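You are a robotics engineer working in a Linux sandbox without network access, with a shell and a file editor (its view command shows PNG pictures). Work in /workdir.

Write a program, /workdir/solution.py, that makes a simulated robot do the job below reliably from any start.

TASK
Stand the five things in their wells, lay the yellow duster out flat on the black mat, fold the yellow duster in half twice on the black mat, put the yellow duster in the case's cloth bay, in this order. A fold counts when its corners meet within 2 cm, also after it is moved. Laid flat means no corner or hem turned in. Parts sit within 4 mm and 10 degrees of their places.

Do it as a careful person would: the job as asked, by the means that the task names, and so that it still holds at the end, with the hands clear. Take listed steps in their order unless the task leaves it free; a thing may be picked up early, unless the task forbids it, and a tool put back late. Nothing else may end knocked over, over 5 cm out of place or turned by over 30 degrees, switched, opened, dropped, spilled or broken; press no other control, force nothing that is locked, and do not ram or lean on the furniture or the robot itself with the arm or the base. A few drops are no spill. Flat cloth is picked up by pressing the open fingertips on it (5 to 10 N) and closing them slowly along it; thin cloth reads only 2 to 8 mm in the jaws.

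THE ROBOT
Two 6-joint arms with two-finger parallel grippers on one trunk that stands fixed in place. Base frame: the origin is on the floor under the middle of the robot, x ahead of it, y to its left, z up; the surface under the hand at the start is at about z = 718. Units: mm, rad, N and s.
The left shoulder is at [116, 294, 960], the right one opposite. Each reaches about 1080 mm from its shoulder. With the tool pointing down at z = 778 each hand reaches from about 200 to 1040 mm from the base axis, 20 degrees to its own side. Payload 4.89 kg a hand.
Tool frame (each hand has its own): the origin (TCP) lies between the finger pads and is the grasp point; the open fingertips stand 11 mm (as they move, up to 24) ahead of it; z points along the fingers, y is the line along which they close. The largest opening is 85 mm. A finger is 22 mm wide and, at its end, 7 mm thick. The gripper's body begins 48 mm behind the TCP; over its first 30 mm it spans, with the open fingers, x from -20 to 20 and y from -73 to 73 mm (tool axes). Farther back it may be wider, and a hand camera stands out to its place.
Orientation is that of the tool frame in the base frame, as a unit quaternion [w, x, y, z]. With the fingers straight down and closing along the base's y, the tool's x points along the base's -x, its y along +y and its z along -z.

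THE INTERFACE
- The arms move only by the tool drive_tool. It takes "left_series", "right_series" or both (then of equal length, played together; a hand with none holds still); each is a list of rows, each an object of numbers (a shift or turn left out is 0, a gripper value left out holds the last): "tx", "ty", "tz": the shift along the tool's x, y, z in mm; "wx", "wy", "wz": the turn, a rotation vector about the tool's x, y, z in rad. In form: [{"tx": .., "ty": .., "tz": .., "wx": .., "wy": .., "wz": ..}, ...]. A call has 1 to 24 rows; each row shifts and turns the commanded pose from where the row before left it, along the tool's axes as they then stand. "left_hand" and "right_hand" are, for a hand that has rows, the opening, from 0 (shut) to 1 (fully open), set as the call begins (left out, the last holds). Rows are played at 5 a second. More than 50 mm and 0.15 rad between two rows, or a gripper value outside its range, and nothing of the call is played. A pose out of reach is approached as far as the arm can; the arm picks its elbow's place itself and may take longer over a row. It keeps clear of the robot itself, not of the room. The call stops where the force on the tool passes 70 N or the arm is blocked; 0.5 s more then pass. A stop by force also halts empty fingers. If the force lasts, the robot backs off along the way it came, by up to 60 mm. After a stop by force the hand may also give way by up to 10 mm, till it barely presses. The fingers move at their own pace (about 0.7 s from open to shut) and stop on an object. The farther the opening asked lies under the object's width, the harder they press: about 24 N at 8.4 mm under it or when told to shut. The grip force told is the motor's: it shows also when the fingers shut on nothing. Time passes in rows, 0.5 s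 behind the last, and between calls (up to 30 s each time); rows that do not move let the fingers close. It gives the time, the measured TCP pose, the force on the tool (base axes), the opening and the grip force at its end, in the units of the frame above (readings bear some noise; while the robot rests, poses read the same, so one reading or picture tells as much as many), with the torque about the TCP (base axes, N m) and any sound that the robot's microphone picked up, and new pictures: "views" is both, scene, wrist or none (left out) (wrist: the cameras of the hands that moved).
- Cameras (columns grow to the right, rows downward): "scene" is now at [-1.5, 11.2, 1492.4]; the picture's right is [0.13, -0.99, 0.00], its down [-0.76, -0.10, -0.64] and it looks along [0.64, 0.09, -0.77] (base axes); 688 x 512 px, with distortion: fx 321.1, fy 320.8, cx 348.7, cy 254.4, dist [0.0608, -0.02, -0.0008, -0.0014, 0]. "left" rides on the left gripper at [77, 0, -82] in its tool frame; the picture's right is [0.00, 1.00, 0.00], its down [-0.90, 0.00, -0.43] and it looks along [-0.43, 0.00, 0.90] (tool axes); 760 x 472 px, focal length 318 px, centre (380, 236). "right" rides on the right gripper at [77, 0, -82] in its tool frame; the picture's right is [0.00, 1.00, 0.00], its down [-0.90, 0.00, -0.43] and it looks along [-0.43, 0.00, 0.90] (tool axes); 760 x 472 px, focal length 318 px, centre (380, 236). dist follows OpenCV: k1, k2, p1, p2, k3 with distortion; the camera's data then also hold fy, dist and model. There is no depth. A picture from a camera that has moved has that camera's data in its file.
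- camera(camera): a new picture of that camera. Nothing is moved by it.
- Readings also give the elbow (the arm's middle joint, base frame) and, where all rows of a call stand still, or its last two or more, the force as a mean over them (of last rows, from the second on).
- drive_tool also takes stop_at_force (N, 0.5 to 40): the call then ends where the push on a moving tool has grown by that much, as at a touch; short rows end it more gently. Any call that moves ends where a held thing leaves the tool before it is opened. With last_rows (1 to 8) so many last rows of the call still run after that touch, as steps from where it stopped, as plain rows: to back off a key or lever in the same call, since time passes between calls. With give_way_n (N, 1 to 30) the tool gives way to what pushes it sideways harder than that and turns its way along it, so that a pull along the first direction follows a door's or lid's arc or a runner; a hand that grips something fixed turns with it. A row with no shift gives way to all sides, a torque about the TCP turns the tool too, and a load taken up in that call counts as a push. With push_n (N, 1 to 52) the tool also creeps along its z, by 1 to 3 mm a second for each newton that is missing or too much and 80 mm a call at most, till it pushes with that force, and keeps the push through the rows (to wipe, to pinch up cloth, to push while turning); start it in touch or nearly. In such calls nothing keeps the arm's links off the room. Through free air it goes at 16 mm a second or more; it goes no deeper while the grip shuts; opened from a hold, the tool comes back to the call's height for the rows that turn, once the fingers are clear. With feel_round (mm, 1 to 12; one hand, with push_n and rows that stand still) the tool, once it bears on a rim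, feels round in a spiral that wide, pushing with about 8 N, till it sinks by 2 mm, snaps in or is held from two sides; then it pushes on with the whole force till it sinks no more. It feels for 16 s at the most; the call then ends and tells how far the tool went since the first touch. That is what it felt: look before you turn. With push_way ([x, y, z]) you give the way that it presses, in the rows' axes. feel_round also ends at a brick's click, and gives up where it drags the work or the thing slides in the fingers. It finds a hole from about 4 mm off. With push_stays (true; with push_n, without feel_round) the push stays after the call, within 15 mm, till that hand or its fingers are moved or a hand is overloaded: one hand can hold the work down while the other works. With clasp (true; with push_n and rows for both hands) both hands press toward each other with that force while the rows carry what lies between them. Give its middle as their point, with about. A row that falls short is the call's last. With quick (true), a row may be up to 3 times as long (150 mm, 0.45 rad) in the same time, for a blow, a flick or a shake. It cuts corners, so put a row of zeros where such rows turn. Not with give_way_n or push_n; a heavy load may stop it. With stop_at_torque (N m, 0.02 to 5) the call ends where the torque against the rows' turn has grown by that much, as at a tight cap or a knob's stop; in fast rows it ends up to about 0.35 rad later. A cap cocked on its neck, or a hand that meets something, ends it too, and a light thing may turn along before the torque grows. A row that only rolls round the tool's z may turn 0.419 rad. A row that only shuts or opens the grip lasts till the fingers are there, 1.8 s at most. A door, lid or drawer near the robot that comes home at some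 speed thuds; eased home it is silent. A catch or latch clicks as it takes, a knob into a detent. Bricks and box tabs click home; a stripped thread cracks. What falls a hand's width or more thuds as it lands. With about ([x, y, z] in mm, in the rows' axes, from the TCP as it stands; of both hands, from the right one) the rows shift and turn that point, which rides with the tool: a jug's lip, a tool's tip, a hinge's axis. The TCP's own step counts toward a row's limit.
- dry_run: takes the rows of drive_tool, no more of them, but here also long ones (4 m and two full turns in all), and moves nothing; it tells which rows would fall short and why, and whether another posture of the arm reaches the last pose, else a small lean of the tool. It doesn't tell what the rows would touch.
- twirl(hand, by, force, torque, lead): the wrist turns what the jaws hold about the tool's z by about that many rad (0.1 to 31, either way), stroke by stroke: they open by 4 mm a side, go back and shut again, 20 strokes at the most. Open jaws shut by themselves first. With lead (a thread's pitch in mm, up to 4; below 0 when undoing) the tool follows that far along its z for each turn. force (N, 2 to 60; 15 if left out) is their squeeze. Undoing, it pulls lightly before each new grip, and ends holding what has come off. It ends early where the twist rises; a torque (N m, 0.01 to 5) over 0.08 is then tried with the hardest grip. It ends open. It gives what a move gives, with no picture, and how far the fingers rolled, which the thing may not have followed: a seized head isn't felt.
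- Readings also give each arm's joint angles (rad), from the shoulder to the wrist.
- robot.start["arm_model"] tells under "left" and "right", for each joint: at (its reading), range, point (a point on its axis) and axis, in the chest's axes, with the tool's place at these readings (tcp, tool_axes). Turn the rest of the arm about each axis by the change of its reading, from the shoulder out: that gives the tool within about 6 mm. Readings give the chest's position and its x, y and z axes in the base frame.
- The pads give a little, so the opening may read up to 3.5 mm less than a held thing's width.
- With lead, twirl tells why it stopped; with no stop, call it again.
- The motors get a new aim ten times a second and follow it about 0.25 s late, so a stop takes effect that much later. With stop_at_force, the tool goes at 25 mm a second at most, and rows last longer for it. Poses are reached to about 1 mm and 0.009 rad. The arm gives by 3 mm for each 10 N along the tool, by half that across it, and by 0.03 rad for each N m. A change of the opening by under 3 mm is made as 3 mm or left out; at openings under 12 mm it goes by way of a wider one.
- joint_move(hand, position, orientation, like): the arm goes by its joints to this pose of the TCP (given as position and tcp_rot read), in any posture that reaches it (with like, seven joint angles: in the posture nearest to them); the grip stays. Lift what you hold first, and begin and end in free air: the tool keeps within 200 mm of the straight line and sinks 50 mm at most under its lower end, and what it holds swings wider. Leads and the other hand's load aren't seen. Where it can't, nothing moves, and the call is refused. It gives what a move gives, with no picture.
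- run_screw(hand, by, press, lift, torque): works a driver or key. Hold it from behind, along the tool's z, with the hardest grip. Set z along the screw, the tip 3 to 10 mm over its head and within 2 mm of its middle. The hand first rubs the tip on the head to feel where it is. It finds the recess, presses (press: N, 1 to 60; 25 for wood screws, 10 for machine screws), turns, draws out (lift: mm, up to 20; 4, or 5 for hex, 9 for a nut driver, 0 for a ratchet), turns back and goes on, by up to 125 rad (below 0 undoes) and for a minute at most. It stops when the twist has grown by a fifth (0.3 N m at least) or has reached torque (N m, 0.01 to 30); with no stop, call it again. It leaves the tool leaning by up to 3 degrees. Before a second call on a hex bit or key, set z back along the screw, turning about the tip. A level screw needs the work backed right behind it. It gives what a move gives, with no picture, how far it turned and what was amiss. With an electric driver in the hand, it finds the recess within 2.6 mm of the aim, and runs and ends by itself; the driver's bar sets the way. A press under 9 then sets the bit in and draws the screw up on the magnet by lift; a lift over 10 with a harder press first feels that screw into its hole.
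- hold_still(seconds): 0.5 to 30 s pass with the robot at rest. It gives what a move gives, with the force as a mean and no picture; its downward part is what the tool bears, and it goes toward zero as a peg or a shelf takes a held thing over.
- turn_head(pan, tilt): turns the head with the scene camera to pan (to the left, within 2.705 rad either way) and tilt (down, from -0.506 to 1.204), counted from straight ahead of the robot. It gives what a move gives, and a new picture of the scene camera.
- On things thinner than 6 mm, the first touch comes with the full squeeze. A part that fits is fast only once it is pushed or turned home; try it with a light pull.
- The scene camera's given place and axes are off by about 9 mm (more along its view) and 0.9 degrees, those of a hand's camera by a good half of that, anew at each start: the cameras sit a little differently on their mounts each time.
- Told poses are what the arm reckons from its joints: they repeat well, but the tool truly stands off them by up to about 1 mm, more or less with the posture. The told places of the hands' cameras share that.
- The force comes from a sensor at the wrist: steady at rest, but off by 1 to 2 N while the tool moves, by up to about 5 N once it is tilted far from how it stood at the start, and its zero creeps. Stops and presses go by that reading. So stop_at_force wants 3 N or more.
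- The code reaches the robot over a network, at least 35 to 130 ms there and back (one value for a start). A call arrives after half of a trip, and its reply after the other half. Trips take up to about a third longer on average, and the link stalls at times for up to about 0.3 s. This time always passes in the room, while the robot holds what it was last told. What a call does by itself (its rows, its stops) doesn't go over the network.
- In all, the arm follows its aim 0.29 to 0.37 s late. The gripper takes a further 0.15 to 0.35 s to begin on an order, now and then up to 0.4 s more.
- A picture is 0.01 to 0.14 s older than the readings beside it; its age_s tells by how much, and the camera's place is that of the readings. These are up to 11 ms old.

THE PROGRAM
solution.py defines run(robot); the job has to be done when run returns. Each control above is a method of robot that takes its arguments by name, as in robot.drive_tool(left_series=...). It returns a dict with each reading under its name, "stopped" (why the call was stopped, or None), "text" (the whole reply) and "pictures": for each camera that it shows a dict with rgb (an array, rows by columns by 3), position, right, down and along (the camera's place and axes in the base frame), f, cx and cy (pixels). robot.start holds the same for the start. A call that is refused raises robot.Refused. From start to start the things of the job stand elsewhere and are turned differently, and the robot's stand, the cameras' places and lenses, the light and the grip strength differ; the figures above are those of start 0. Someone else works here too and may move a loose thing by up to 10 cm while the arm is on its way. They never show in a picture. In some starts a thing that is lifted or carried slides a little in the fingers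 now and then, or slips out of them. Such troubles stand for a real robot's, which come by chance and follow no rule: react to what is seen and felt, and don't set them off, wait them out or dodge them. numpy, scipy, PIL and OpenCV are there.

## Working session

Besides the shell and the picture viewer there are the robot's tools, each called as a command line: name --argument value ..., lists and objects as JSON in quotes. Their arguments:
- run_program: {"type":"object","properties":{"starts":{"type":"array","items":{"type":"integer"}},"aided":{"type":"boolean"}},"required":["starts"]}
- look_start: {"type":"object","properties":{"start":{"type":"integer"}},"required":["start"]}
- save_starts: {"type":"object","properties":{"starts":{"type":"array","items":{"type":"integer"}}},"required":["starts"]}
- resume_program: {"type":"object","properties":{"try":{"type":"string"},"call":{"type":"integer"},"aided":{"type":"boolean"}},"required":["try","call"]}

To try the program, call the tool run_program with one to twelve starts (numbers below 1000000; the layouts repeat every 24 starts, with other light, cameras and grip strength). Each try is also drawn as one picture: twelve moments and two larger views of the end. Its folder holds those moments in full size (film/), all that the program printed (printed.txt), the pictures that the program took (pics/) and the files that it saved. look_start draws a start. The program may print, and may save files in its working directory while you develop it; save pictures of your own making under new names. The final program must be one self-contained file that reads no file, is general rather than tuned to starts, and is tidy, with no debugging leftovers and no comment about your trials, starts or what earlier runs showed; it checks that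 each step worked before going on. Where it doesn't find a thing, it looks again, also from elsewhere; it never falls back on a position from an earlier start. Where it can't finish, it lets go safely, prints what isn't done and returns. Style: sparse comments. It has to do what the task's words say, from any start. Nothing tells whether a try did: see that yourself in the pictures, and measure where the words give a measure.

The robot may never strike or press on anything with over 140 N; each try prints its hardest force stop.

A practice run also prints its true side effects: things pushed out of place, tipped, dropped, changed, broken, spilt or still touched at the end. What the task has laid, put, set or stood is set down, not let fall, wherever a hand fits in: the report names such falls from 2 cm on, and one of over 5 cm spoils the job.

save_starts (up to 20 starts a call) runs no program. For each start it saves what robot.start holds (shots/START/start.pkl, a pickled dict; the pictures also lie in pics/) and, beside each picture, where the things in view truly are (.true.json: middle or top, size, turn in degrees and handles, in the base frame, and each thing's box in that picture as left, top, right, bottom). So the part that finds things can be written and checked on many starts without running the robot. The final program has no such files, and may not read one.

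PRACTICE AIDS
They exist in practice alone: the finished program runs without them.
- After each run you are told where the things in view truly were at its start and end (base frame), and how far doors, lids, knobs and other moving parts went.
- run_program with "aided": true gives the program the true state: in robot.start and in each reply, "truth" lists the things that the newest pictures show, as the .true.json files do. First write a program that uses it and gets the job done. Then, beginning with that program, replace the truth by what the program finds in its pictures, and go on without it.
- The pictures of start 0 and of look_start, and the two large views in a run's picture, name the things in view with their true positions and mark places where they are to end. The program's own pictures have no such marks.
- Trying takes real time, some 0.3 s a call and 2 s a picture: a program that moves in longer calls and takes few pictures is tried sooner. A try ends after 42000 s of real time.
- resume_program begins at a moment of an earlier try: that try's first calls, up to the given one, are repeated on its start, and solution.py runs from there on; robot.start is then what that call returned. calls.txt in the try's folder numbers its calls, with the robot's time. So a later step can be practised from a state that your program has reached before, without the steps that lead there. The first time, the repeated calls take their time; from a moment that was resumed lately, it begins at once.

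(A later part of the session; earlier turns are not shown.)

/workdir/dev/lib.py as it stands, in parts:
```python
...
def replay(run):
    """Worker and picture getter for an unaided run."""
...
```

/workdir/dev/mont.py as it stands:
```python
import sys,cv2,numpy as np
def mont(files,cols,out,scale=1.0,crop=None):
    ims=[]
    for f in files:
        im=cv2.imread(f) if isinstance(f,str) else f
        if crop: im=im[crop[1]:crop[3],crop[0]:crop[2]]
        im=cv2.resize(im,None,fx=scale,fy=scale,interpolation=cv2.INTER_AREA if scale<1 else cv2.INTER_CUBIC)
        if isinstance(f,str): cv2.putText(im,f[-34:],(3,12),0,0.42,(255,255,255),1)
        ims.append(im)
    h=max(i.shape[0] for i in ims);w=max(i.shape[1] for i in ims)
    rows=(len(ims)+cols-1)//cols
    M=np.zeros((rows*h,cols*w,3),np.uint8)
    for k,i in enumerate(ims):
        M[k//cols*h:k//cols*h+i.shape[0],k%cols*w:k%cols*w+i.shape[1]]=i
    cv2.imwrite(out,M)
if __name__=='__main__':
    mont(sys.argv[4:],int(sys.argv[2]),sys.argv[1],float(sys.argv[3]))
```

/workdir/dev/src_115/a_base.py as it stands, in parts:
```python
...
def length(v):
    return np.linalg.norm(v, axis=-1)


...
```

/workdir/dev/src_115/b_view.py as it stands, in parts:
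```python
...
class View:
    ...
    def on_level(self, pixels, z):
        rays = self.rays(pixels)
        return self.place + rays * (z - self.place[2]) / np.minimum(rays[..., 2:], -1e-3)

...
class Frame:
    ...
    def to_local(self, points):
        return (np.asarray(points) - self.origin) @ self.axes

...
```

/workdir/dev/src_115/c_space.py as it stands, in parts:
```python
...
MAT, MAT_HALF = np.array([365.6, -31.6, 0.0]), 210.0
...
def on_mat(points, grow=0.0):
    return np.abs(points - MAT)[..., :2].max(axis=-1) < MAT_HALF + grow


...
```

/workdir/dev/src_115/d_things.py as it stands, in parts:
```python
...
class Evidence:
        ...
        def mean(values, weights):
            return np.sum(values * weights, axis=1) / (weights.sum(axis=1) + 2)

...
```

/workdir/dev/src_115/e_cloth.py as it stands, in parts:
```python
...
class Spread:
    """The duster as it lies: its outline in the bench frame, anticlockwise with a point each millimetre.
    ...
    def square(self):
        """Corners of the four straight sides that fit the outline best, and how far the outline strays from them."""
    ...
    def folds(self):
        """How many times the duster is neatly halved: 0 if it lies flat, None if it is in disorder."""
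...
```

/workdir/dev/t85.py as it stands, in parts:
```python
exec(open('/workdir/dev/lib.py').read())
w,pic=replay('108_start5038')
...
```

View /workdir/dev/m1.png

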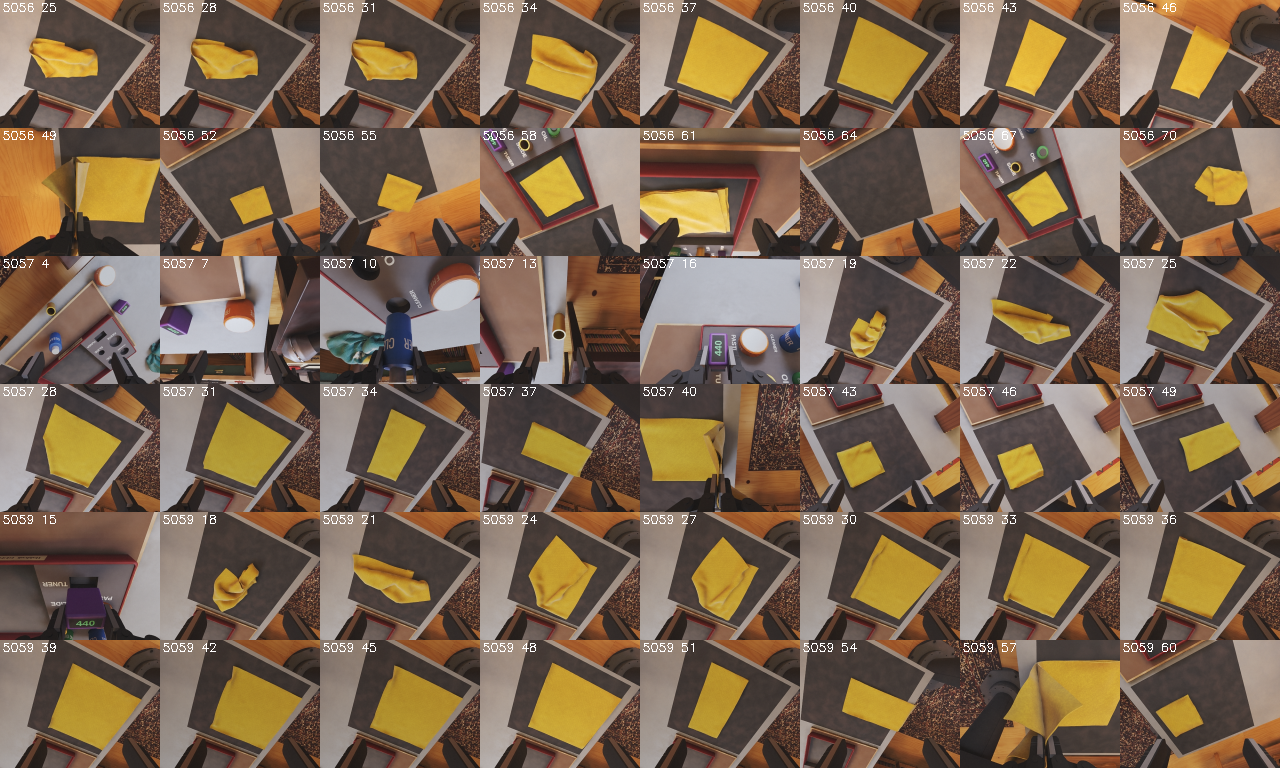

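```bash
cd /workdir && cat dev/lib.py; cat src/e_cloth.py; cat > dev/t87.py <<'E'
import sys,glob,cv2,numpy as np
ims=[]
for run,idx in (('115_start5056',(59,60,61,62)),('115_start5057',(42,43,45,46))):
    fs=sorted([f for f in glob.glob('runs/%s/pics/*.png'%run) if '000_' not in f.split('/')[-1][:4]],key=lambda f:int(f.split('/')[-1].split('_')[0]))
    for i in idx:
        im=cv2.imread(fs[i])[70:370,220:540].copy();cv2.putText(im,'%s %d'%(run[-4:],i),(2,11),0,.4,(255,255,255));ims.append(im)
cv2.imwrite('dev/m1.png',np.vstack([np.hstack(ims[:4]),np.hstack(ims[4:])]))
E
python dev/t87.py
```

```text
import glob,pickle,json,sys,time,os
sys.path.insert(0,'/workdir/dev')
from mont import mont
SRC=''.join(open(f).read() for f in sorted(glob.glob('/workdir/src/[a-w]_*.py')))
open('/tmp/_src.py','w').write(SRC)
exec(compile(SRC,'/tmp/_src.py','exec'))
np.set_printoptions(suppress=True,precision=2,linewidth=170)
STARTS=sorted(int(os.path.basename(d)) for d in glob.glob('/workdir/shots/*'))
def start(n): return pickle.load(open(f'/workdir/shots/{n}/start.pkl','rb'))
def truth(n):
    T={}
    for f in glob.glob(f'/workdir/shots/{n}/pics/*.true.json'):
        for t in json.load(open(f))['things']: T[t['name']]=t
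    return T
def true_frame(T):
    m=T["case's cloth bay"];return Frame(np.array(m['top'])-UP*17,np.radians(m['yaw']))

def tool_of(r,h):
    w,x,y,z=r[h+'_tcp_rot'];return np.array(r[h+'_position']),Rotation.from_quat([x,y,z,w]).as_matrix()
def logs(pat,cal=False):
    for d in sorted(glob.glob('/workdir/runs/'+pat),key=lambda d:int(d.split('start')[1])):
        if not os.path.exists(d+'/log.pkl'): continue
        L=pickle.load(open(d+'/log.pkl','rb'));T={}
        for r in L:
            for t in r.get('truth',[]): T[t['name']]=t
        V=[View(p,np.zeros(6),tool_of(r,c),r[c+'_width']) for r in L[1:] for c,p in r['pictures'].items()]
        if not cal: yield d,V,T;continue
        m,m2,o,y=pickle.load(open(d+'/cal.pkl','rb'))
        for i,v in enumerate(V): v.remount(m2 if i<2 else m)
        yield d,V,T,Frame(o,y)
def survey(V,n):
    class R: pass
    r=R();r.start=start(n);w=Worker(r);w.find_bench();F=w.bench
    L=V[2:];Rr=V[:2]
    s,F=match_sketch(L[0],F,(-70,0),(215,140),FOAM_TOP,70,np.radians(np.arange(-5,5.1)),3);S=[(L[0],F,(-70,0,FOAM_TOP))];sc=[s]
    for v in L[1:4]:
        s,f=match_sketch(v,F,(-170,0),(110,135),FOAM_TOP,40,np.radians(np.arange(-3,3.1)),2);sc.append(s);S.append((v,f,(-170,0,FOAM_TOP)))
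    def mm(v):
        s,f=match_sketch(v,F,MAT[:2],(235,235),0,40,np.radians(np.arange(-3,3.1)),3);sc.append(s);return (v,f,MAT)
    S.append(mm(L[4]))
    m,F=calibrate(S,F)
    m2,_=calibrate([mm(v) for v in Rr],F,True)
    return m,m2,F,np.array(sc)
NAMES={'cleaner':'gloss cleaner bottle','oil':'string oil bottle','tuner':'pocket tuner','tin':'fret paste tin','slide':'brass slide'}
def draw(v,th,size=110,k=2):
    c=v.project(th.middle);im=cv2.resize(cv2.getRectSubPix(v.rgb[...,::-1].copy(),(size,size),tuple(map(float,np.clip(c,0,2000)))),None,fx=k,fy=k,interpolation=cv2.INTER_CUBIC)
    for u in v.project(th.outline(v.place,3)[0]):
        q=np.int32(((u-c+size/2)*k-.5).round())
        if 0<=q.min() and q.max()<len(im): im[q[1],q[0]]=255,255,0
    return im

def logs2(pat):
    for d in sorted(glob.glob('/workdir/runs/'+pat),key=lambda d:(d.split('_start')[0],int(d.split('start')[1]))):
        if not os.path.exists(d+'/log2.pkl'): continue
        D=pickle.load(open(d+'/log2.pkl','rb'));F=Frame(*D['bench'])
        for k in sorted({r.get('k',0) for r in D['log']}-{0}):
            rs=[r for r in D['log'] if r.get('k')==k];T={t['name']:t for r in rs for t in r.get('truth',[])}
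            yield d.split('/')[-1].replace('start','')+':%g'%k,lambda rs=rs:[View(p,D['mount'][c],tool_of(r,c),r[c+'_width']) for r in rs for c,p in r['pictures'].items() if c!='scene'][-3:],F,D['white'],T.get('yellow duster')
def offline(run,k):
    D=pickle.load(open('/workdir/runs/%s/log2.pkl'%run,'rb'))
    class R: pass
    r=R();r.start=D['start'];w=Folder(r);w.bench=w.case=Frame(*D['bench']);w.mount=D['mount'];w.white=D['white'];w.hand=D['hand'];w.idle=HANDS[w.hand=='left']
    rs=[r for r in D['log'] if r.get('k')==k];w.reading=rs[-1]
    return w,[View(p,D['mount'][c],tool_of(r,c),r[c+'_width']) for r in rs for c,p in r['pictures'].items() if c!='scene'][-3:]

def replay(run):
    """Worker and picture getter for an unaided run."""
    fs=sorted([f for f in glob.glob('/workdir/runs/%s/pics/*.png'%run) if not f.split('/')[-1].startswith('000_')],key=lambda f:int(f.split('/')[-1].split('_')[0]))
    class R: pass
    r=R();r.start=start(int(run.split('start')[1]));w=Folder(r)
    C=np.column_stack([[0,1,0],unit([-.9,0,-.43]),unit([-.43,0,.9])])
    p=r.start['pictures']['left'];C=tool_of(r.start,'left')[1].T@np.column_stack([p['right'],p['down'],p['along']])
    def pic(i):
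        p=json.load(open(fs[i][:-3]+'json'));p['rgb']=cv2.imread(fs[i])[...,::-1].copy()
        rot=Rotation.from_matrix(np.column_stack([p['right'],p['down'],p['along']])@C.T).as_matrix()
        return View(p,w.mount[fs[i].split('_')[-1][:-4]],(p['position']-rot@LENS,rot),85)
    it=iter(range(99));w.park=lambda h:0;w.look_from=lambda *a:[pic(next(it))];V=w.survey();w.find_case(V)
    w.n=len(fs);return w,pic


# ---------------------------------------------------------------- the duster's outline

SIDE = 315.0
# A pinch leaves a crease, which would curl a corner if it were any nearer to it.
MARGIN = 30


def fit_line(points):
    """Middle, direction from first to last, and largest miss of a line through points."""
    middle = points.mean(axis=0)
    along = np.linalg.svd(points - middle, full_matrices=False)[2][0]
    along = along * np.sign(along @ (points[-1] - points[0]))
    return middle, along, length(np.cross(points - middle, along)).max()


def crossing(a, u, b, v):
    return a + u * np.cross(b - a, v)[2] / max(np.cross(u, v)[2], 0.05)


def cloth_depth(view, points, white, least):
    """How far points of a millimetre grid lie inside the duster's shape in a picture; NaN where it shows nothing."""
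    colours = view.sample(view.smooth, points) * (white.mean() / white)
    blobs, _ = ndimage.label(ndimage.binary_opening(yellowness(colours) > least, np.ones((3, 3))))
    core = (np.bincount(blobs.ravel()) > 6000)[blobs] & (blobs > 0)
    strength = colours[..., :2].min(axis=-1) - colours[..., 2]
    mask = core & (strength > ndimage.maximum_filter(strength, 9) / 2)
    mask = ndimage.binary_fill_holes(mask | ndimage.binary_erosion(core, iterations=3))
    depth = np.where(mask, ndimage.distance_transform_edt(mask) - 0.5, 0.5 - ndimage.distance_transform_edt(~mask))
    return np.where(ndimage.binary_erosion(view.sample(view.clear, points) > 0.5, iterations=7), depth, np.nan)


def corner_tips(view, frame, white):
    """Where a picture shows the outermost tip, and the top layer's, of a corner that points along the frame's x."""
    points = frame.grid(np.arange(-110, 30, 0.5), np.arange(-70, 70, 0.5))
    colours = view.sample(view.smooth, points) * (white.mean() / white)
    cloth = yellowness(colours) > 0.15
    relief = 200 * ndimage.gaussian_gradient_magnitude(np.log(colours[..., 1] + 10), 1.0)
    for mask, least in ((cloth, 3), (cloth & (relief < 1.5 + 2.5 * np.median(relief[:, :60])), 6)):
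        blobs, _ = ndimage.label(ndimage.binary_opening(mask, iterations=least))
        inner = blobs[:, :60]
        part = frame.to_local(points[blobs == np.bincount(inner[inner > 0], minlength=1).argmax()])
        yield part[part[:, 0].argmax()]


def corner_gap(views, frame, white):
    """The distance between those two tips, each taken where its lines of sight meet."""
    if not views:
        raise Trouble("the duster's corners are not to be seen")
    tips = []
    for seen in zip(*(corner_tips(view, frame, white) for view in views)):
        across = [np.cross(np.eye(3), unit(tip - frame.to_local(view.place))) for view, tip in zip(views, seen)]
        tips.append(np.linalg.lstsq(np.vstack(across), np.hstack(list(map(np.dot, across, seen))), rcond=0.1)[0])
    return length(tips[0] - tips[1])


Hold = collections.namedtuple("Hold", "index along clean after_corner before_corner")


class Spread:
    """The duster as it lies: its outline in the bench frame, anticlockwise with a point each millimetre.

    Pictures from several sides agree on the outline only where it lies low; raised tells how far they differ.
    relief is a map of how fast the shading changes, which it does at every fold.
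    """

    def __init__(self, views, bench, white, level=3.0):
        self.low = np.array([-200, TABLE[2] + 6])
        points = bench.grid(np.arange(self.low[0], TABLE[1] - 6), np.arange(self.low[1], 330), level)
        least = np.where(inside(bench.to_local(points), BOARD, 10), 0.28, 0.15)
        for view in views:
            settle_on_mat(view, bench)
        depths = np.reshape([cloth_depth(view, points, white, least) for view in views], (-1, *least.shape))
        mask = np.nansum(depths.clip(-30, 10), axis=0) > 0
        if mask.sum() < 6000:
            raise Trouble("the duster is not to be seen")
        shades = [ndimage.gaussian_gradient_magnitude(np.log(view.sample(view.smooth[..., 1], points) + 10), 2.0)
                  for view in views]
        self.relief = 100 * np.sum(shades, axis=0, where=depths > 8) / np.sum(depths > 8, axis=0).clip(1)
        contour = max(cv2.findContours(np.uint8(mask), cv2.RETR_EXTERNAL, cv2.CHAIN_APPROX_NONE)[0], key=len)
        ring = ndimage.gaussian_filter1d(contour[::-1, 0].astype(float), 1.0, axis=0, mode="wrap")
        way = np.cumsum(length(ring - np.roll(ring, 1, axis=0)))
        ring = np.column_stack([np.interp(np.arange(way[-1]), way, c, period=way[-1]) for c in ring.T])
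        on_ring = depths[:, ring[:, 1].round().astype(int), ring[:, 0].round().astype(int)]
        seen = (np.isfinite(on_ring).sum(axis=0) > 1) & inside(ring + self.low, TABLE, -9)
        self.raised = np.where(seen, np.fmax.reduce(on_ring) - np.fmin.reduce(on_ring), 10)
        self.ring = np.pad(ring + self.low, ((0, 0), (0, 1)))
        filled = np.argwhere(cv2.fillPoly(np.zeros(mask.shape, np.uint8), [contour], 1))
        self.share = len(filled) / SIDE ** 2
        self.middle = np.append(filled.mean(axis=0)[::-1] + self.low, 0)

    def stretch(self, first, count, way=1):
        return self.ring[(first + way * np.arange(count)) % len(self.ring)]

    def corners(self):
        """Outline points that stand out, each with how much it looks like one of the cloth's own corners."""
        ahead, behind = (np.roll(self.ring, k, axis=0) - self.ring for k in (-12, 12))
        bend = np.arctan2(np.cross(-behind, ahead)[:, 2], np.sum(-behind * ahead, axis=1))
        found = {}
        for i in np.flatnonzero((bend > 0.6) & (bend == ndimage.maximum_filter1d(bend, 25, mode="wrap"))):
            (a, u, miss_a), (b, v, miss_b) = (fit_line(self.stretch(i + 5 * way, 22, way)) for way in (1, -1))
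            tip = crossing(a, u, b, v)
            found[i] = (ramp(abs(u @ v), 0.5, 0.22) * ramp(length(self.ring - tip).min(), 5, 2.5)
                        * ramp(max(miss_a, miss_b), 2.0, 0.9) * ramp(np.roll(self.raised, 20 - i)[:41].mean(), 7, 3))
        return found

    def features(self, i):
        middle, along, miss = fit_line(self.stretch(i - 12, 25))
        patch = Frame(middle, bearing(along)).grid(np.arange(-14, 15, 2), np.arange(10, 41, 2))[..., :2] - self.low
        return along, miss, np.roll(self.raised, 10 - i)[:21].mean(), ndimage.map_coordinates(
            self.relief, patch.T[::-1], order=0).mean()

    def holds(self):
        """Places to pinch the outline; clean tells how much each looks like a single layer at a hem."""
        size, corners = len(self.ring), self.corners()
        own = np.array(list(corners.values())) > 0.5
        for i in range(0, size, 4):
            offsets = wrap(np.array(list(corners)) - i, size)
            if np.all(np.abs(offsets) >= MARGIN):
                along, miss, raised, relief = self.features(i)
                clean = ramp(miss, 3.5, 1.2) * ramp(raised, 6, 1.5) * ramp(relief, 2.2, 0.45)
                yield Hold(i, along, clean, *(np.any(np.abs(offsets[own] - side * MARGIN) < 4) for side in (-1, 1)))

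    def choices(self):
        """Pairs of holds on one hem, and single holds paired with themselves, each with its promise."""
        for first, last in itertools.product(list(self.holds()), repeat=2):
            count = (last.index - first.index) % len(self.ring)
            worth = 50 * first.after_corner + 50 * last.before_corner
            if count == 0:
                yield (30 + worth / 2) * first.clean + length(self.ring[first.index] - self.middle) / 20, first, last
            elif 96 <= count <= SIDE - 2 * MARGIN + 8 and first.clean * last.clean > 0.1:
                points = self.stretch(first.index, count)
                chord = unit(points[-1] - points[0])
                bow = length(np.cross(points - points[0], chord)).max() / count
                raised = np.mean(np.roll(self.raised, -first.index)[:count] > 4)
                straight = ramp(min(chord @ first.along, chord @ last.along), 0.85, 0.97) * ramp(bow, 0.12, 0.03)
                yield (count + worth) * first.clean * last.clean * straight * (1 - raised / 2), first, last

    def square(self):
        """Corners of the four straight sides that fit the outline best, and how far the outline strays from them."""
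        box = np.pad(cv2.boxPoints(cv2.minAreaRect(np.float32(self.ring[:, :2]))), ((0, 0), (0, 1))).astype(float)
        ends = np.sort([length(self.ring - corner).argmin() for corner in box])
        counts = (np.roll(ends, -1) - ends) % len(self.ring)
        if counts.min() < 60:
            return box, np.inf
        lines = [fit_line(self.stretch(i + 8, count - 16)) for i, count in zip(ends, counts)]
        corners = np.array([crossing(*lines[k][:2], lines[k - 1][0], -lines[k - 1][1]) for k in range(4)])
        return corners, max([miss for _, _, miss in lines] + [length(self.ring - corner).min() for corner in corners])

    def curls(self):
        """Where those corners of the open duster belong that stand up."""
        corners, stray = self.square()
        if stray > 24 or self.share < 0.93:
            return []
        gaps = length(self.ring - corners[:, None])
        raised = np.array([self.raised[gap < gap.min() + 12].mean() for gap in gaps])
        return list(corners[(raised > 4.2) & (raised + gaps.min(axis=1) / 2 > 7)])

    def smooth(self):
        """Whether no flap lies turned back on top."""
        return np.sum(self.relief > 1.3) < 2400

    def folds(self):
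        """How many times the duster is neatly halved: 0 if it lies flat, None if it is in disorder."""
        corners, stray = self.square()
        sides = np.sort(length(corners - np.roll(corners, 1, axis=0)))
        if stray < 9 and self.share > 0.965:
            return 0
        if stray < 11 and np.abs(sides - [160, 160, 318, 318]).max() < 10:
            return 1
        if stray < 13 and np.abs(sides - 161).max() < 10 and self.smooth():
            return 2
        return None
```

View /workdir/dev/m1.png

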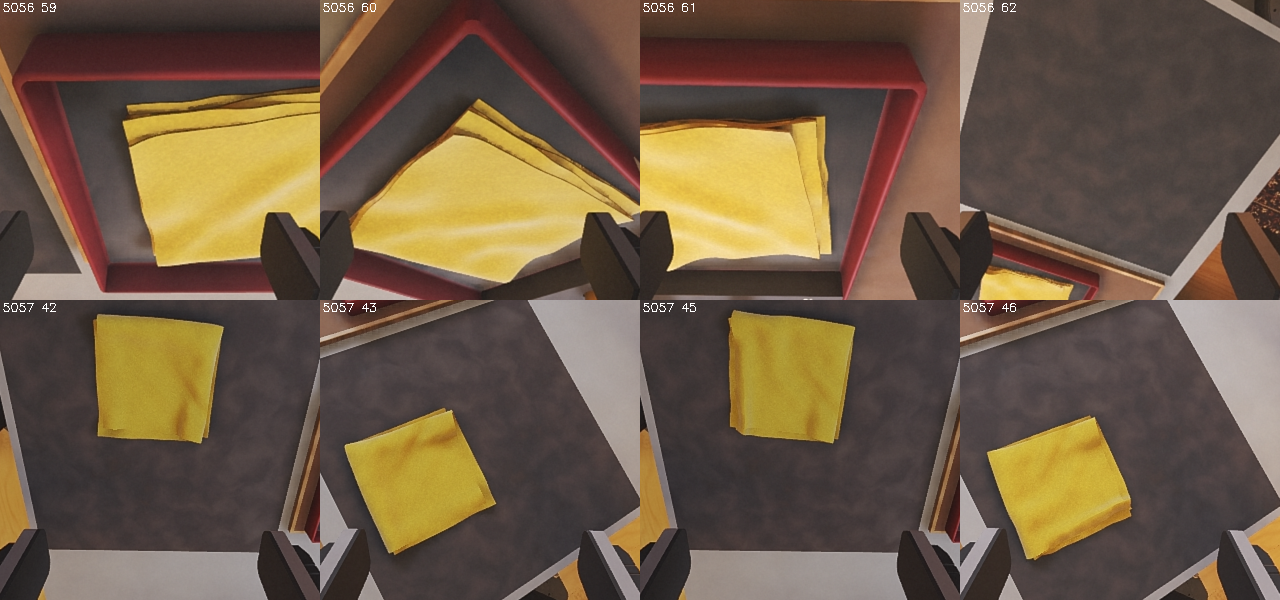

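save_starts --starts '[5048,5056,5057]'

```text
shots/5048: start.pkl, pics/000_scene.true.json, pics/000_right.true.json, pics/000_left.true.json
shots/5056: start.pkl, pics/000_scene.true.json, pics/000_right.true.json, pics/000_left.true.json
shots/5057: start.pkl, pics/000_scene.true.json, pics/000_right.true.json, pics/000_left.true.json
```

```bash
cd /workdir && cat > dev/t88.py <<'E'
exec(open('/workdir/dev/lib.py').read())
for run,idx in (('115_start5057',(30,33,36,41,44,47)),('115_start5056',(39,42,45,50,53))):
    w,pic=replay(run)
    def aim(v): return w.bench.to_local(v.on_level(v.centre,w.bench.origin[2]))
    i=20
    while i<w.n-2:
        V=[pic(k) for k in (i,i+1,i+2)];A=np.array([aim(v) for v in V]);H=[w.bench.to_local(v.place)[2] for v in V]
        if length(A-A.mean(0)).max()<75 and min(H)>290 and A[:,0].min()>200:
            try:
                s=Spread(V,w.bench,w.white);c,st=s.square()
                print(run,i,s.folds(),round(s.share,3),round(st,1),np.sort(length(c-np.roll(c,1,0))),np.sum(s.relief>1.3),on_mat(s.ring).all(),s.middle,np.abs(s.ring-MAT).max(0))
            except Trouble as e: print(i,e)
            i+=3
        else: i+=1
print(MAT)
E
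python dev/t88.py; grep -n "def on_mat" -A4 src/*.py
```

```text
115_start5057 20 None 0.209 25.5 [ 75.34 173.22 174.49 181.21] 22708 True [329.54  -4.5    0.  ] [118.6  110.24   0.  ]
115_start5057 23 None 0.445 29.9 [ 99.36 189.33 290.52 364.81] 13316 False [357.08   8.05   0.  ] [ 96.6  222.44   0.  ]
115_start5057 26 None 0.694 50.5 [242.23 259.05 264.67 298.9 ] 9147 True [367.38   2.17   0.  ] [139.77 194.6    0.  ]
115_start5057 29 None 0.888 24.1 [263.61 306.82 307.4  316.54] 1623 True [360.82 -31.18   0.  ] [166.92 158.24   0.  ]
115_start5057 32 None 0.623 10.7 [192.56 199.65 313.64 315.71] 1 True [368.23  -4.28   0.  ] [163.4 126.6   0. ]
115_start5057 36 None 0.198 10.3 [115.34 119.78 164.04 169.86] 274 True [368.63 -43.09   0.  ] [88.4 72.4  0. ]
115_start5057 41 None 0.266 8.8 [160.49 161.74 161.8  164.39] 2680 True [ 370.52 -126.67    0.  ] [ 88.4 179.4   0. ]
115_start5057 44 None 0.262 9.7 [156.93 161.59 162.23 163.04] 2859 True [ 380.42 -127.95    0.  ] [100.4 182.8   0. ]
115_start5057 47 None 0.464 10.9 [150.67 161.85 278.09 310.75] 540 False [352.32  48.7    0.  ] [ 99.6 233.6   0. ]
115_start5056 22 None 0.283 35.3 [ 86.44 134.29 249.76 289.26] 14213 True [370.62 -18.86   0.  ] [139.75  94.6    0.  ]
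115_start5056 25 None 0.417 38.1 [121.38 203.69 250.51 304.29] 5604 False [369.91  37.59   0.  ] [107.58 227.6    0.  ]
115_start5056 28 None 0.42 33.7 [114.67 208.71 253.96 298.45] 7455 False [364.61  36.81   0.  ] [113.93 222.6    0.  ]
115_start5056 31 None 0.436 40.6 [124.32 219.33 251.73 301.39] 9164 False [357.98  33.95   0.  ] [124.6 221.6   0. ]
115_start5056 34 None 0.788 24.8 [254.44 255.48 308.13 310.1 ] 10961 True [349.89 -59.02   0.  ] [148.6 196.4   0. ]
115_start5056 37 0 0.998 5.3 [306.5  315.3  316.28 317.22] 611 True [363.05 -35.58   0.  ] [165.6 166.4   0. ]
115_start5056 40 0 1.004 3.2 [311.48 315.43 315.75 316.04] 0 True [362.19 -36.62   0.  ] [167.59 166.4    0.  ]
115_start5056 43 1 0.513 2.2 [157.51 157.75 318.17 320.99] 557 True [368.82  -1.83   0.  ] [163.75 111.6    0.  ]
115_start5056 46 None 0.444 1.7 [157.45 158.02 275.25 277.02] 449 True [435.99  10.53   0.  ] [208.4  123.58   0.  ]
115_start5056 50 2 0.266 4.2 [159.84 161.95 162.13 162.4 ] 214 True [444.75   7.08   0.  ] [161.4  121.59   0.  ]
115_start5056 53 None 0.23 17.9 [135.06 144.36 174.91 177.79] 89 True [508.16  11.01   0.  ] [208.4 153.6   0. ]
115_start5056 62 None 0.29 18.7 [155.18 165.28 171.27 181.78] 1619 False [-26.93  -0.13   0.  ] [491.6 129.6   0. ]
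115_start5056 68 None 0.317 34.6 [135.22 182.61 192.28 226.93] 2408 False [369.72  84.31   0.  ] [109.37 223.6    0.  ]
[365.6 -31.6   0. ]
src/c_space.py:28:def on_mat(points, grow=0.0):
src/c_space.py-29-    return np.abs(points - MAT)[..., :2].max(axis=-1) < MAT_HALF + grow
src/c_space.py-30-
src/c_space.py-31-
src/c_space.py-32-def tip_reach(opening):
```

run_program --starts '[5060,5061,5062,5063,5064,5065,5066,5067,5068,5069,5070,5071]'

```text
start 5060: the program ran to its end; ended at 769 s after 331 calls; force stops 0; side effects: none; picture: runs/117_start5060/film.png
truly, at the start (base frame, mm): brass slide middle [866.0, 458.0, 767.0], turned -4.0 degrees; fret paste tin middle [667.0, 349.0, 754.0], turned 129.0 degrees; pocket tuner middle [1024.0, 563.0, 748.0], turned 104.0 degrees; gloss cleaner bottle middle [772.0, 400.0, 780.0], turned 116.0 degrees; string oil bottle middle [899.0, 559.0, 771.0], turned 126.0 degrees; yellow duster middle [659.0, 35.0, 743.0], its own corners [[587.0, -6.0, 726.0], [664.0, 36.0, 726.0], [797.0, 79.0, 726.0], [644.0, -64.0, 726.0]], 30% lying open; black mat top [640.0, 3.0, 725.0], turned 47.0 degrees; case's cloth bay top [914.0, 247.0, 742.0], turned -133.0 degrees; coiled lead middle [922.0, -267.0, 1285.0], turned -133.0 degrees; coiled lead middle [933.0, -401.0, 1135.0], turned -43.0 degrees
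truly, at the end (base frame, mm): brass slide middle [1005.0, 361.0, 779.0], turned -16.0 degrees; fret paste tin middle [1053.0, 412.0, 769.0], turned 18.0 degrees; pocket tuner middle [983.0, 435.0, 772.0], turned 47.0 degrees; gloss cleaner bottle middle [1111.0, 361.0, 792.0], turned -136.0 degrees; string oil bottle middle [1063.0, 311.0, 783.0], turned 105.0 degrees; yellow duster middle [909.0, 246.0, 746.0], its own corners [[806.0, 240.0, 750.0], [807.0, 241.0, 749.0], [806.0, 243.0, 743.0], [812.0, 232.0, 750.0]], 26% lying open; black mat top [640.0, 3.0, 725.0], turned 47.0 degrees; case's cloth bay top [914.0, 247.0, 742.0], turned -133.0 degrees
truly, parts that move: cassette winder crank turns from 0 (shut) to 360 (open) degrees: -0 at the start, -0 to -0 on the way, -0 at the end
Done: the five things stand in their wells and the duster lies folded in its bay.

start 5061: the program ran to its end; ended at 807 s after 342 calls; force stops 0; side effects: none; picture: runs/117_start5061/film.png
truly, at the start (base frame, mm): brass slide middle [898.0, 610.0, 754.0], turned -149.0 degrees; fret paste tin middle [603.0, 427.0, 739.0], turned -18.0 degrees; pocket tuner middle [954.0, 676.0, 733.0], turned 29.0 degrees; gloss cleaner bottle middle [793.0, 587.0, 766.0], turned -112.0 degrees; string oil bottle middle [742.0, 537.0, 758.0], turned 43.0 degrees; yellow duster middle [609.0, 66.0, 728.0], its own corners [[575.0, -16.0, 713.0], [602.0, 87.0, 713.0], [706.0, 147.0, 713.0], [647.0, -24.0, 713.0]], 30% lying open; black mat top [605.0, 84.0, 712.0], turned 50.0 degrees; case's cloth bay top [864.0, 343.0, 729.0], turned -130.0 degrees
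truly, at the end (base frame, mm): brass slide middle [947.0, 463.0, 766.0], turned -98.0 degrees; fret paste tin middle [992.0, 517.0, 756.0], turned -120.0 degrees; pocket tuner middle [922.0, 535.0, 759.0], turned -130.0 degrees; gloss cleaner bottle middle [1052.0, 469.0, 778.0], turned -124.0 degrees; string oil bottle middle [1008.0, 416.0, 770.0], turned 24.0 degrees; yellow duster middle [862.0, 343.0, 732.0], its own corners [[763.0, 329.0, 735.0], [758.0, 334.0, 732.0], [759.0, 329.0, 732.0], [760.0, 329.0, 730.0]], 27% lying open; black mat top [605.0, 84.0, 712.0], turned 50.0 degrees; case's cloth bay top [864.0, 343.0, 729.0], turned -130.0 degrees
truly, parts that move: cassette winder crank turns from 0 (shut) to 360 (open) degrees: -0 at the start, -0 to -0 on the way, -0 at the end
Done: the five things stand in their wells and the duster lies folded in its bay.

start 5062: the program ran to its end; ended at 1320 s after 566 calls; force stops 0; side effects: none; picture: runs/117_start5062/film.png
truly, at the start (base frame, mm): brass slide middle [817.0, 674.0, 755.0], turned 73.0 degrees; fret paste tin middle [695.0, 428.0, 757.0], turned 113.0 degrees; pocket tuner middle [922.0, 660.0, 760.0], turned 13.0 degrees; gloss cleaner bottle middle [778.0, 503.0, 780.0], turned 126.0 degrees; string oil bottle middle [822.0, 705.0, 740.0], turned 55.0 degrees; yellow duster middle [580.0, 124.0, 744.0], its own corners [[522.0, 68.0, 726.0], [581.0, 135.0, 728.0], [696.0, 190.0, 726.0], [562.0, 54.0, 726.0]], 29% lying open; black mat top [595.0, 128.0, 725.0], turned 45.0 degrees; case's cloth bay top [876.0, 363.0, 742.0], turned -135.0 degrees; coiled lead middle [874.0, -285.0, 1136.0], turned -45.0 degrees; coiled lead middle [867.0,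 -151.0, 1286.0], turned -135.0 degrees
truly, at the end (base frame, mm): brass slide middle [970.0, 474.0, 779.0], turned -20.0 degrees; fret paste tin middle [1020.0, 524.0, 769.0], turned 137.0 degrees; pocket tuner middle [951.0, 549.0, 772.0], turned 45.0 degrees; gloss cleaner bottle middle [1075.0, 471.0, 792.0], turned 126.0 degrees; string oil bottle middle [1026.0, 421.0, 783.0], turned -111.0 degrees; yellow duster middle [873.0, 361.0, 747.0], its own corners [[769.0, 360.0, 743.0], [777.0, 352.0, 754.0], [768.0, 360.0, 754.0], [773.0, 358.0, 748.0]], 27% lying open; black mat top [595.0, 128.0, 725.0], turned 45.0 degrees; case's cloth bay top [876.0, 363.0, 742.0], turned -135.0 degrees
truly, parts that move: cassette winder crank turns from 0 (shut) to 360 (open) degrees: -0 at the start, -0 to -0 on the way, -0 at the end
Looking again: the slide slipped from the fingers.
Done: the five things stand in their wells and the duster lies folded in its bay.

start 5063: the program ran to its end; ended at 874 s after 374 calls; force stops 0; side effects: none; picture: runs/117_start5063/film.png
truly, at the start (base frame, mm): brass slide middle [919.0, 637.0, 752.0], turned -103.0 degrees; fret paste tin middle [827.0, 458.0, 754.0], turned -133.0 degrees; pocket tuner middle [716.0, 440.0, 753.0], turned -35.0 degrees; gloss cleaner bottle middle [802.0, 379.0, 777.0], turned 166.0 degrees; string oil bottle middle [672.0, 343.0, 768.0], turned 108.0 degrees; yellow duster middle [703.0, 11.0, 740.0], its own corners [[655.0, -70.0, 723.0], [714.0, 16.0, 725.0], [798.0, 100.0, 723.0], [701.0, -65.0, 727.0]], 28% lying open; black mat top [646.0, -14.0, 722.0], turned 51.0 degrees; case's cloth bay top [901.0, 249.0, 739.0], turned -129.0 degrees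; care case job board middle [899.0, 340.0, 728.0], turned -129.0 degrees
truly, at the end (base frame, mm): brass slide middle [982.0, 369.0, 776.0], turned -173.0 degrees; fret paste tin middle [1027.0, 425.0, 766.0], turned -73.0 degrees; pocket tuner middle [956.0, 442.0, 769.0], turned 51.0 degrees; gloss cleaner bottle middle [1088.0, 378.0, 789.0], turned -174.0 degrees; string oil bottle middle [1043.0, 324.0, 780.0], turned 107.0 degrees; yellow duster middle [893.0, 251.0, 743.0], its own corners [[790.0, 238.0, 746.0], [793.0, 234.0, 743.0], [788.0, 238.0, 740.0], [799.0, 229.0, 748.0]], 26% lying open; black mat top [646.0, -14.0, 722.0], turned 51.0 degrees; case's cloth bay top [901.0, 249.0, 739.0], turned -129.0 degrees
truly, parts that move: cassette winder crank turns from 0 (shut) to 360 (open) degrees: -0 at the start, -0 to -0 on the way, -0 at the end
Looking again: something has been moved.
Done: the five things stand in their wells and the duster lies folded in its bay.

start 5064: the program ran to its end; ended at 707 s after 310 calls; force stops 0; side effects: none; picture: runs/117_start5064/film.png
truly, at the start (base frame, mm): brass slide middle [732.0, 296.0, 757.0], turned -53.0 degrees; fret paste tin middle [839.0, 545.0, 747.0], turned -25.0 degrees; pocket tuner middle [684.0, 355.0, 750.0], turned -10.0 degrees; gloss cleaner bottle middle [836.0, 437.0, 770.0], turned -57.0 degrees; string oil bottle middle [755.0, 453.0, 761.0], turned 154.0 degrees; yellow duster middle [658.0, 19.0, 732.0], its own corners [[586.0, -24.0, 716.0], [665.0, 39.0, 716.0], [799.0, 54.0, 716.0], [643.0, -82.0, 716.0]], 31% lying open; black mat top [631.0, 11.0, 715.0], turned 49.0 degrees; case's cloth bay top [895.0, 266.0, 732.0],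 turned -131.0 degrees; coiled lead middle [940.0, -381.0, 1125.0], turned -41.0 degrees; coiled lead middle [923.0, -248.0, 1275.0], turned -131.0 degrees; care case job board middle [897.0, 357.0, 721.0], turned -131.0 degrees
truly, at the end (base frame, mm): brass slide middle [981.0, 383.0, 769.0], turned -4.0 degrees; fret paste tin middle [1027.0, 437.0, 759.0], turned -5.0 degrees; pocket tuner middle [957.0, 457.0, 762.0], turned 49.0 degrees; gloss cleaner bottle middle [1086.0, 388.0, 782.0], turned -76.0 degrees; string oil bottle middle [1040.0, 335.0, 773.0], turned 134.0 degrees; yellow duster middle [893.0, 265.0, 736.0], its own corners [[792.0, 258.0, 733.0], [792.0, 251.0, 737.0], [787.0, 257.0, 734.0], [792.0, 254.0, 734.0]], 27% lying open; black mat top [631.0, 11.0, 715.0], turned 49.0 degrees; case's cloth bay top [895.0, 266.0, 732.0], turned -131.0 degrees
truly, parts that move: cassette winder crank turns from 0 (shut) to 360 (open) degrees: -0 at the start, -0 to -0 on the way, -0 at the end
Done: the five things stand in their wells and the duster lies folded in its bay.

start 5065: the program ran to its end; ended at 938 s after 381 calls; force stops 0; side effects: none; picture: runs/117_start5065/film.png
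truly, at the start (base frame, mm): brass slide middle [921.0, 581.0, 749.0], turned 139.0 degrees; fret paste tin middle [671.0, 387.0, 746.0], turned -62.0 degrees; pocket tuner middle [992.0, 571.0, 754.0], turned -122.0 degrees; gloss cleaner bottle middle [768.0, 341.0, 774.0], turned -168.0 degrees; string oil bottle middle [937.0, 476.0, 765.0], turned 126.0 degrees; yellow duster middle [596.0, 69.0, 736.0], its own corners [[538.0, 1.0, 720.0], [576.0, 108.0, 722.0], [702.0, 145.0, 720.0], [600.0, -1.0, 720.0]], 30% lying open; black mat top [602.0, 47.0, 719.0], turned 39.0 degrees; case's cloth bay top [907.0, 249.0, 736.0], turned -141.0 degrees
truly, at the end (base frame, mm): brass slide middle [1013.0, 349.0, 773.0], turned 160.0 degrees; fret paste tin middle [1069.0, 393.0, 763.0], turned -163.0 degrees; pocket tuner middle [1003.0, 425.0, 766.0], turned -142.0 degrees; gloss cleaner bottle middle [1119.0, 335.0, 786.0], turned 33.0 degrees; string oil bottle middle [1063.0, 291.0, 777.0], turned 157.0 degrees; yellow duster middle [904.0, 248.0, 740.0], its own corners [[801.0, 260.0, 739.0], [805.0, 261.0, 737.0], [806.0, 261.0, 747.0], [802.0, 265.0, 745.0]], 27% lying open; black mat top [602.0, 47.0, 719.0], turned 39.0 degrees; case's cloth bay top [908.0, 249.0, 736.0], turned -141.0 degrees; coiled lead middle [833.0, -395.0, 1129.0], turned -51.0 degrees
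truly, parts that move: cassette winder crank turns from 0 (shut) to 360 (open) degrees: -0 at the start, -0 to -0 on the way, -0 at the end
Done: the five things stand in their wells and the duster lies folded in its bay.

start 5066: the program ran to its end; ended at 1219 s after 480 calls; force stops 0; side effects: none; picture: runs/117_start5066/film.png
truly, at the start (base frame, mm): brass slide middle [891.0, 712.0, 769.0], turned -7.0 degrees; fret paste tin middle [745.0, 631.0, 755.0], turned 176.0 degrees; pocket tuner middle [695.0, 530.0, 762.0], turned 135.0 degrees; gloss cleaner bottle middle [848.0, 615.0, 782.0], turned 31.0 degrees; string oil bottle middle [640.0, 504.0, 773.0], turned 66.0 degrees; yellow duster middle [562.0, 132.0, 747.0], its own corners [[488.0, 71.0, 728.0], [568.0, 127.0, 730.0], [678.0, 170.0, 728.0], [555.0, 33.0, 728.0]], 30% lying open; black mat top [541.0, 158.0, 727.0], turned 41.0 degrees; case's cloth bay top [836.0, 375.0, 744.0], turned -139.0 degrees; coiled lead middle [794.0, -272.0, 1137.0], turned -49.0 degrees; coiled lead middle [795.0, -138.0, 1287.0], turned -139.0 degrees
truly, at the end (base frame, mm): brass slide middle [937.0, 479.0, 781.0], turned -32.0 degrees; fret paste tin middle [990.0, 526.0, 771.0], turned 84.0 degrees; pocket tuner middle [923.0, 556.0, 774.0], turned 42.0 degrees; gloss cleaner bottle middle [1042.0, 470.0, 794.0], turned 22.0 degrees; string oil bottle middle [991.0, 424.0, 785.0], turned 46.0 degrees; yellow duster middle [828.0, 376.0, 748.0], its own corners [[727.0, 384.0, 754.0], [768.0, 364.0, 748.0], [727.0, 382.0, 752.0], [730.0, 386.0, 745.0]], 26% lying open; black mat top [541.0, 158.0, 727.0], turned 41.0 degrees; case's cloth bay top [836.0, 375.0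, 744.0], turned -139.0 degrees; coiled lead middle [794.0, -272.0, 1137.0], turned -49.0 degrees
truly, parts that move: cassette winder crank turns from 0 (shut) to 360 (open) degrees: -0 at the start, -0 to -0 on the way, -0 at the end
Done: the five things stand in their wells and the duster lies folded in its bay.

start 5067: the program ran to its end; ended at 689 s after 289 calls; force stops 0; side effects: none; picture: runs/117_start5067/film.png
truly, at the start (base frame, mm): brass slide middle [689.0, 355.0, 752.0], turned -118.0 degrees; fret paste tin middle [970.0, 596.0, 742.0], turned -28.0 degrees; pocket tuner middle [846.0, 573.0, 733.0], turned 56.0 degrees; gloss cleaner bottle middle [758.0, 390.0, 765.0], turned 141.0 degrees; string oil bottle middle [879.0, 515.0, 756.0], turned 148.0 degrees; yellow duster middle [682.0, 50.0, 726.0], its own corners [[615.0, 13.0, 711.0], [692.0, 54.0, 712.0], [806.0, 79.0, 711.0], [676.0, -57.0, 711.0]], 32% lying open; black mat top [655.0, 33.0, 710.0], turned 47.0 degrees; case's cloth bay top [926.0, 280.0, 727.0], turned -133.0 degrees
truly, at the end (base frame, mm): brass slide middle [1016.0, 394.0, 764.0], turned -128.0 degrees; fret paste tin middle [1064.0, 447.0, 754.0], turned -38.0 degrees; pocket tuner middle [994.0, 469.0, 757.0], turned 47.0 degrees; gloss cleaner bottle middle [1122.0, 395.0, 777.0], turned -79.0 degrees; string oil bottle middle [1074.0, 345.0, 768.0], turned 168.0 degrees; yellow duster middle [923.0, 277.0, 731.0], its own corners [[821.0, 272.0, 739.0], [822.0, 266.0, 733.0], [820.0, 269.0, 728.0], [829.0, 263.0, 737.0]], 26% lying open; black mat top [655.0, 33.0, 710.0], turned 47.0 degrees; case's cloth bay top [926.0, 280.0, 727.0], turned -133.0 degrees
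Done: the five things stand in their wells and the duster lies folded in its bay.

start 5068: the program ran to its end; ended at 884 s after 369 calls; force stops 0; side effects: none; picture: runs/117_start5068/film.png
truly, at the start (base frame, mm): brass slide middle [769.0, 485.0, 753.0], turned 16.0 degrees; fret paste tin middle [891.0, 628.0, 752.0], turned 125.0 degrees; pocket tuner middle [707.0, 350.0, 758.0], turned -118.0 degrees; gloss cleaner bottle middle [925.0, 526.0, 778.0], turned -94.0 degrees; string oil bottle middle [857.0, 479.0, 769.0], turned -64.0 degrees; yellow duster middle [692.0, 31.0, 743.0], its own corners [[641.0, -49.0, 724.0], [704.0, 20.0, 724.0], [793.0, 80.0, 724.0], [696.0, -49.0, 724.0]], 27% lying open; black mat top [652.0, -1.0, 723.0], turned 50.0 degrees; case's cloth bay top [910.0, 259.0, 740.0], turned -130.0 degrees; hand microphone middle [842.0, 756.0, 778.0], turned 54.0 degrees; plectrum middle [674.0, 875.0, 763.0], turned -91.0 degrees
truly, at the end (base frame, mm): brass slide middle [993.0, 379.0, 777.0], turned 26.0 degrees; fret paste tin middle [1038.0, 434.0, 767.0], turned 6.0 degrees; pocket tuner middle [967.0, 453.0, 770.0], turned -130.0 degrees; gloss cleaner bottle middle [1098.0, 386.0, 790.0], turned -94.0 degrees; string oil bottle middle [1054.0, 333.0, 781.0], turned -84.0 degrees; yellow duster middle [906.0, 263.0, 744.0], its own corners [[803.0, 245.0, 750.0], [801.0, 247.0, 742.0], [806.0, 242.0, 743.0], [809.0, 243.0, 741.0]], 27% lying open; black mat top [652.0, -1.0, 723.0], turned 50.0 degrees; case's cloth bay top [909.0, 260.0, 740.0], turned -130.0 degrees
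truly, parts that move: cassette winder crank turns from 0 (shut) to 360 (open) degrees: -0 at the start, -0 to -0 on the way, -0 at the end
Looking again: the slide slipped from the fingers.
Done: the five things stand in their wells and the duster lies folded in its bay.

start 5069: the program ran to its end; ended at 679 s after 297 calls; force stops 0; side effects: none; picture: runs/117_start5069/film.png
truly, at the start (base frame, mm): brass slide middle [828.0, 479.0, 741.0], turned 26.0 degrees; fret paste tin middle [807.0, 389.0, 743.0], turned 176.0 degrees; pocket tuner middle [641.0, 182.0, 746.0], turned -132.0 degrees; gloss cleaner bottle middle [675.0, 233.0, 765.0], turned -123.0 degrees; string oil bottle middle [623.0, 127.0, 757.0], turned -153.0 degrees; yellow duster middle [626.0, -118.0, 729.0], its own corners [[565.0, -161.0, 711.0], [635.0, -106.0, 712.0], [752.0, -70.0, 711.0], [596.0, -171.0, 723.0]], 27% lying open; black mat top [556.0, -129.0, 711.0], turned 47.0 degrees; case's cloth bay top [831.0, 114.0, 728.0], turned -133.0 degrees; care case job board middle [836.0, 204.0, 717.0], turned -133.0 degrees; coiled lead middle [837.0, -401.0, 1271.0], turned -133.0 degrees; coiled lead middle [848.0, -534.0, 1121.0], turned -43.0 degrees; care case middle [879.0, 165.0, 739.0], turned -133.0 degrees
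truly, at the end (base frame, mm): brass slide middle [921.0, 227.0, 765.0], turned 68.0 degrees; fret paste tin middle [971.0, 279.0, 755.0], turned 164.0 degrees; pocket tuner middle [901.0, 302.0, 758.0], turned -133.0 degrees; gloss cleaner bottle middle [1027.0, 227.0, 777.0], turned -170.0 degrees; string oil bottle middle [980.0, 177.0, 769.0], turned -82.0 degrees; yellow duster middle [824.0, 117.0, 732.0], its own corners [[723.0, 108.0, 730.0], [741.0, 110.0, 728.0], [724.0, 118.0, 737.0], [719.0, 118.0, 735.0]], 26% lying open; black mat top [556.0, -129.0, 711.0], turned 47.0 degrees; case's cloth bay top [831.0, 114.0, 728.0], turned -133.0 degrees; coiled lead middle [848.0, -534.0, 1121.0], turned -43.0 degrees; plectrum middle [635.0, 743.0, 750.0], turned -95.0 degrees; pick dish middle [647.0, 754.0, 756.0], turned 47.0 degrees; plectrum middle [653.0, 769.0, 750.0], turned -95.0 degrees; coiled lead middle [837.0, -401.0, 1271.0], turned -133.0 degrees
truly, parts that move: cassette winder crank turns from 0 (shut) to 360 (open) degrees: -0 at the start, -0 to -0 on the way, -0 at the end
Done: the five things stand in their wells and the duster lies folded in its bay.

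start 5070: the program ran to its end; ended at 602 s after 264 calls; force stops 0; side effects: none; picture: runs/117_start5070/film.png
truly, at the start (base frame, mm): brass slide middle [748.0, 344.0, 771.0], turned 105.0 degrees; fret paste tin middle [751.0, 439.0, 761.0], turned -124.0 degrees; pocket tuner middle [972.0, 607.0, 752.0], turned 58.0 degrees; gloss cleaner bottle middle [616.0, 314.0, 783.0], turned 50.0 degrees; string oil bottle middle [837.0, 454.0, 775.0], turned 14.0 degrees; yellow duster middle [569.0, 52.0, 748.0], its own corners [[507.0, -15.0, 730.0], [573.0, 61.0, 741.0], [674.0, 140.0, 730.0], [564.0, -18.0, 730.0]], 29% lying open; black mat top [590.0, 17.0, 729.0], turned 44.0 degrees; case's cloth bay top [874.0, 249.0, 746.0], turned -136.0 degrees; coiled lead middle [860.0, -265.0, 1289.0], turned -136.0 degrees; coiled lead middle [865.0, -399.0, 1139.0], turned -46.0 degrees
truly, at the end (base frame, mm): brass slide middle [968.0, 360.0, 783.0], turned 156.0 degrees; fret paste tin middle [1019.0, 409.0, 773.0], turned -156.0 degrees; pocket tuner middle [950.0, 434.0, 776.0], turned 44.0 degrees; gloss cleaner bottle middle [1075.0, 356.0, 795.0], turned 50.0 degrees; string oil bottle middle [1025.0, 306.0, 787.0], turned 14.0 degrees; yellow duster middle [871.0, 248.0, 750.0], its own corners [[767.0, 250.0, 752.0], [772.0, 248.0, 750.0], [768.0, 252.0, 748.0], [776.0, 244.0, 762.0]], 27% lying open; black mat top [590.0, 17.0, 729.0], turned 44.0 degrees; case's cloth bay top [874.0, 249.0, 746.0], turned -136.0 degrees; coiled lead middle [865.0, -399.0, 1139.0], turned -46.0 degrees
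Done: the five things stand in their wells and the duster lies folded in its bay.

start 5071: the program ran to its end; ended at 1144 s after 484 calls; force stops 0; side effects: none; picture: runs/117_start5071/film.png
truly, at the start (base frame, mm): brass slide middle [944.0, 596.0, 743.0], turned -49.0 degrees; fret paste tin middle [898.0, 520.0, 745.0], turned -7.0 degrees; pocket tuner middle [983.0, 537.0, 736.0], turned -78.0 degrees; gloss cleaner bottle middle [744.0, 409.0, 767.0], turned 110.0 degrees; string oil bottle middle [711.0, 250.0, 759.0], turned -127.0 degrees; yellow duster middle [624.0, 10.0, 730.0], its own corners [[560.0, -54.0, 714.0], [627.0, 29.0, 714.0], [729.0, 54.0, 714.0], [630.0, -83.0, 714.0]], 29% lying open; black mat top [593.0, -24.0, 713.0], turned 45.0 degrees; case's cloth bay top [876.0, 209.0, 730.0], turned -135.0 degrees; coiled lead middle [863.0, -305.0, 1273.0], turned -135.0 degrees
truly, at the end (base frame, mm): brass slide middle [971.0, 320.0, 767.0], turned -131.0 degrees; fret paste tin middle [1022.0, 370.0, 757.0], turned -18.0 degrees; pocket tuner middle [953.0, 395.0, 760.0], turned -135.0 degrees; gloss cleaner bottle middle [1076.0, 315.0, 779.0], turned 91.0 degrees; string oil bottle middle [1027.0, 266.0, 771.0], turned -84.0 degrees; yellow duster middle [872.0, 209.0, 734.0], its own corners [[767.0, 206.0, 739.0], [774.0, 201.0, 744.0], [773.0, 207.0, 731.0], [775.0, 202.0, 731.0]], 26% lying open; black mat top [593.0, -24.0, 713.0], turned 45.0 degrees; case's cloth bay top [876.0, 209.0, 730.0], turned -135.0 degrees; coiled lead middle [869.0, -439.0, 1123.0], turned -45.0 degrees
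truly, parts that move: cassette winder crank turns from 0 (shut) to 360 (open) degrees: -0 at the start, -0 to -0 on the way, -0 at the end
Done: the five things stand in their wells and the duster lies folded in its bay.
```

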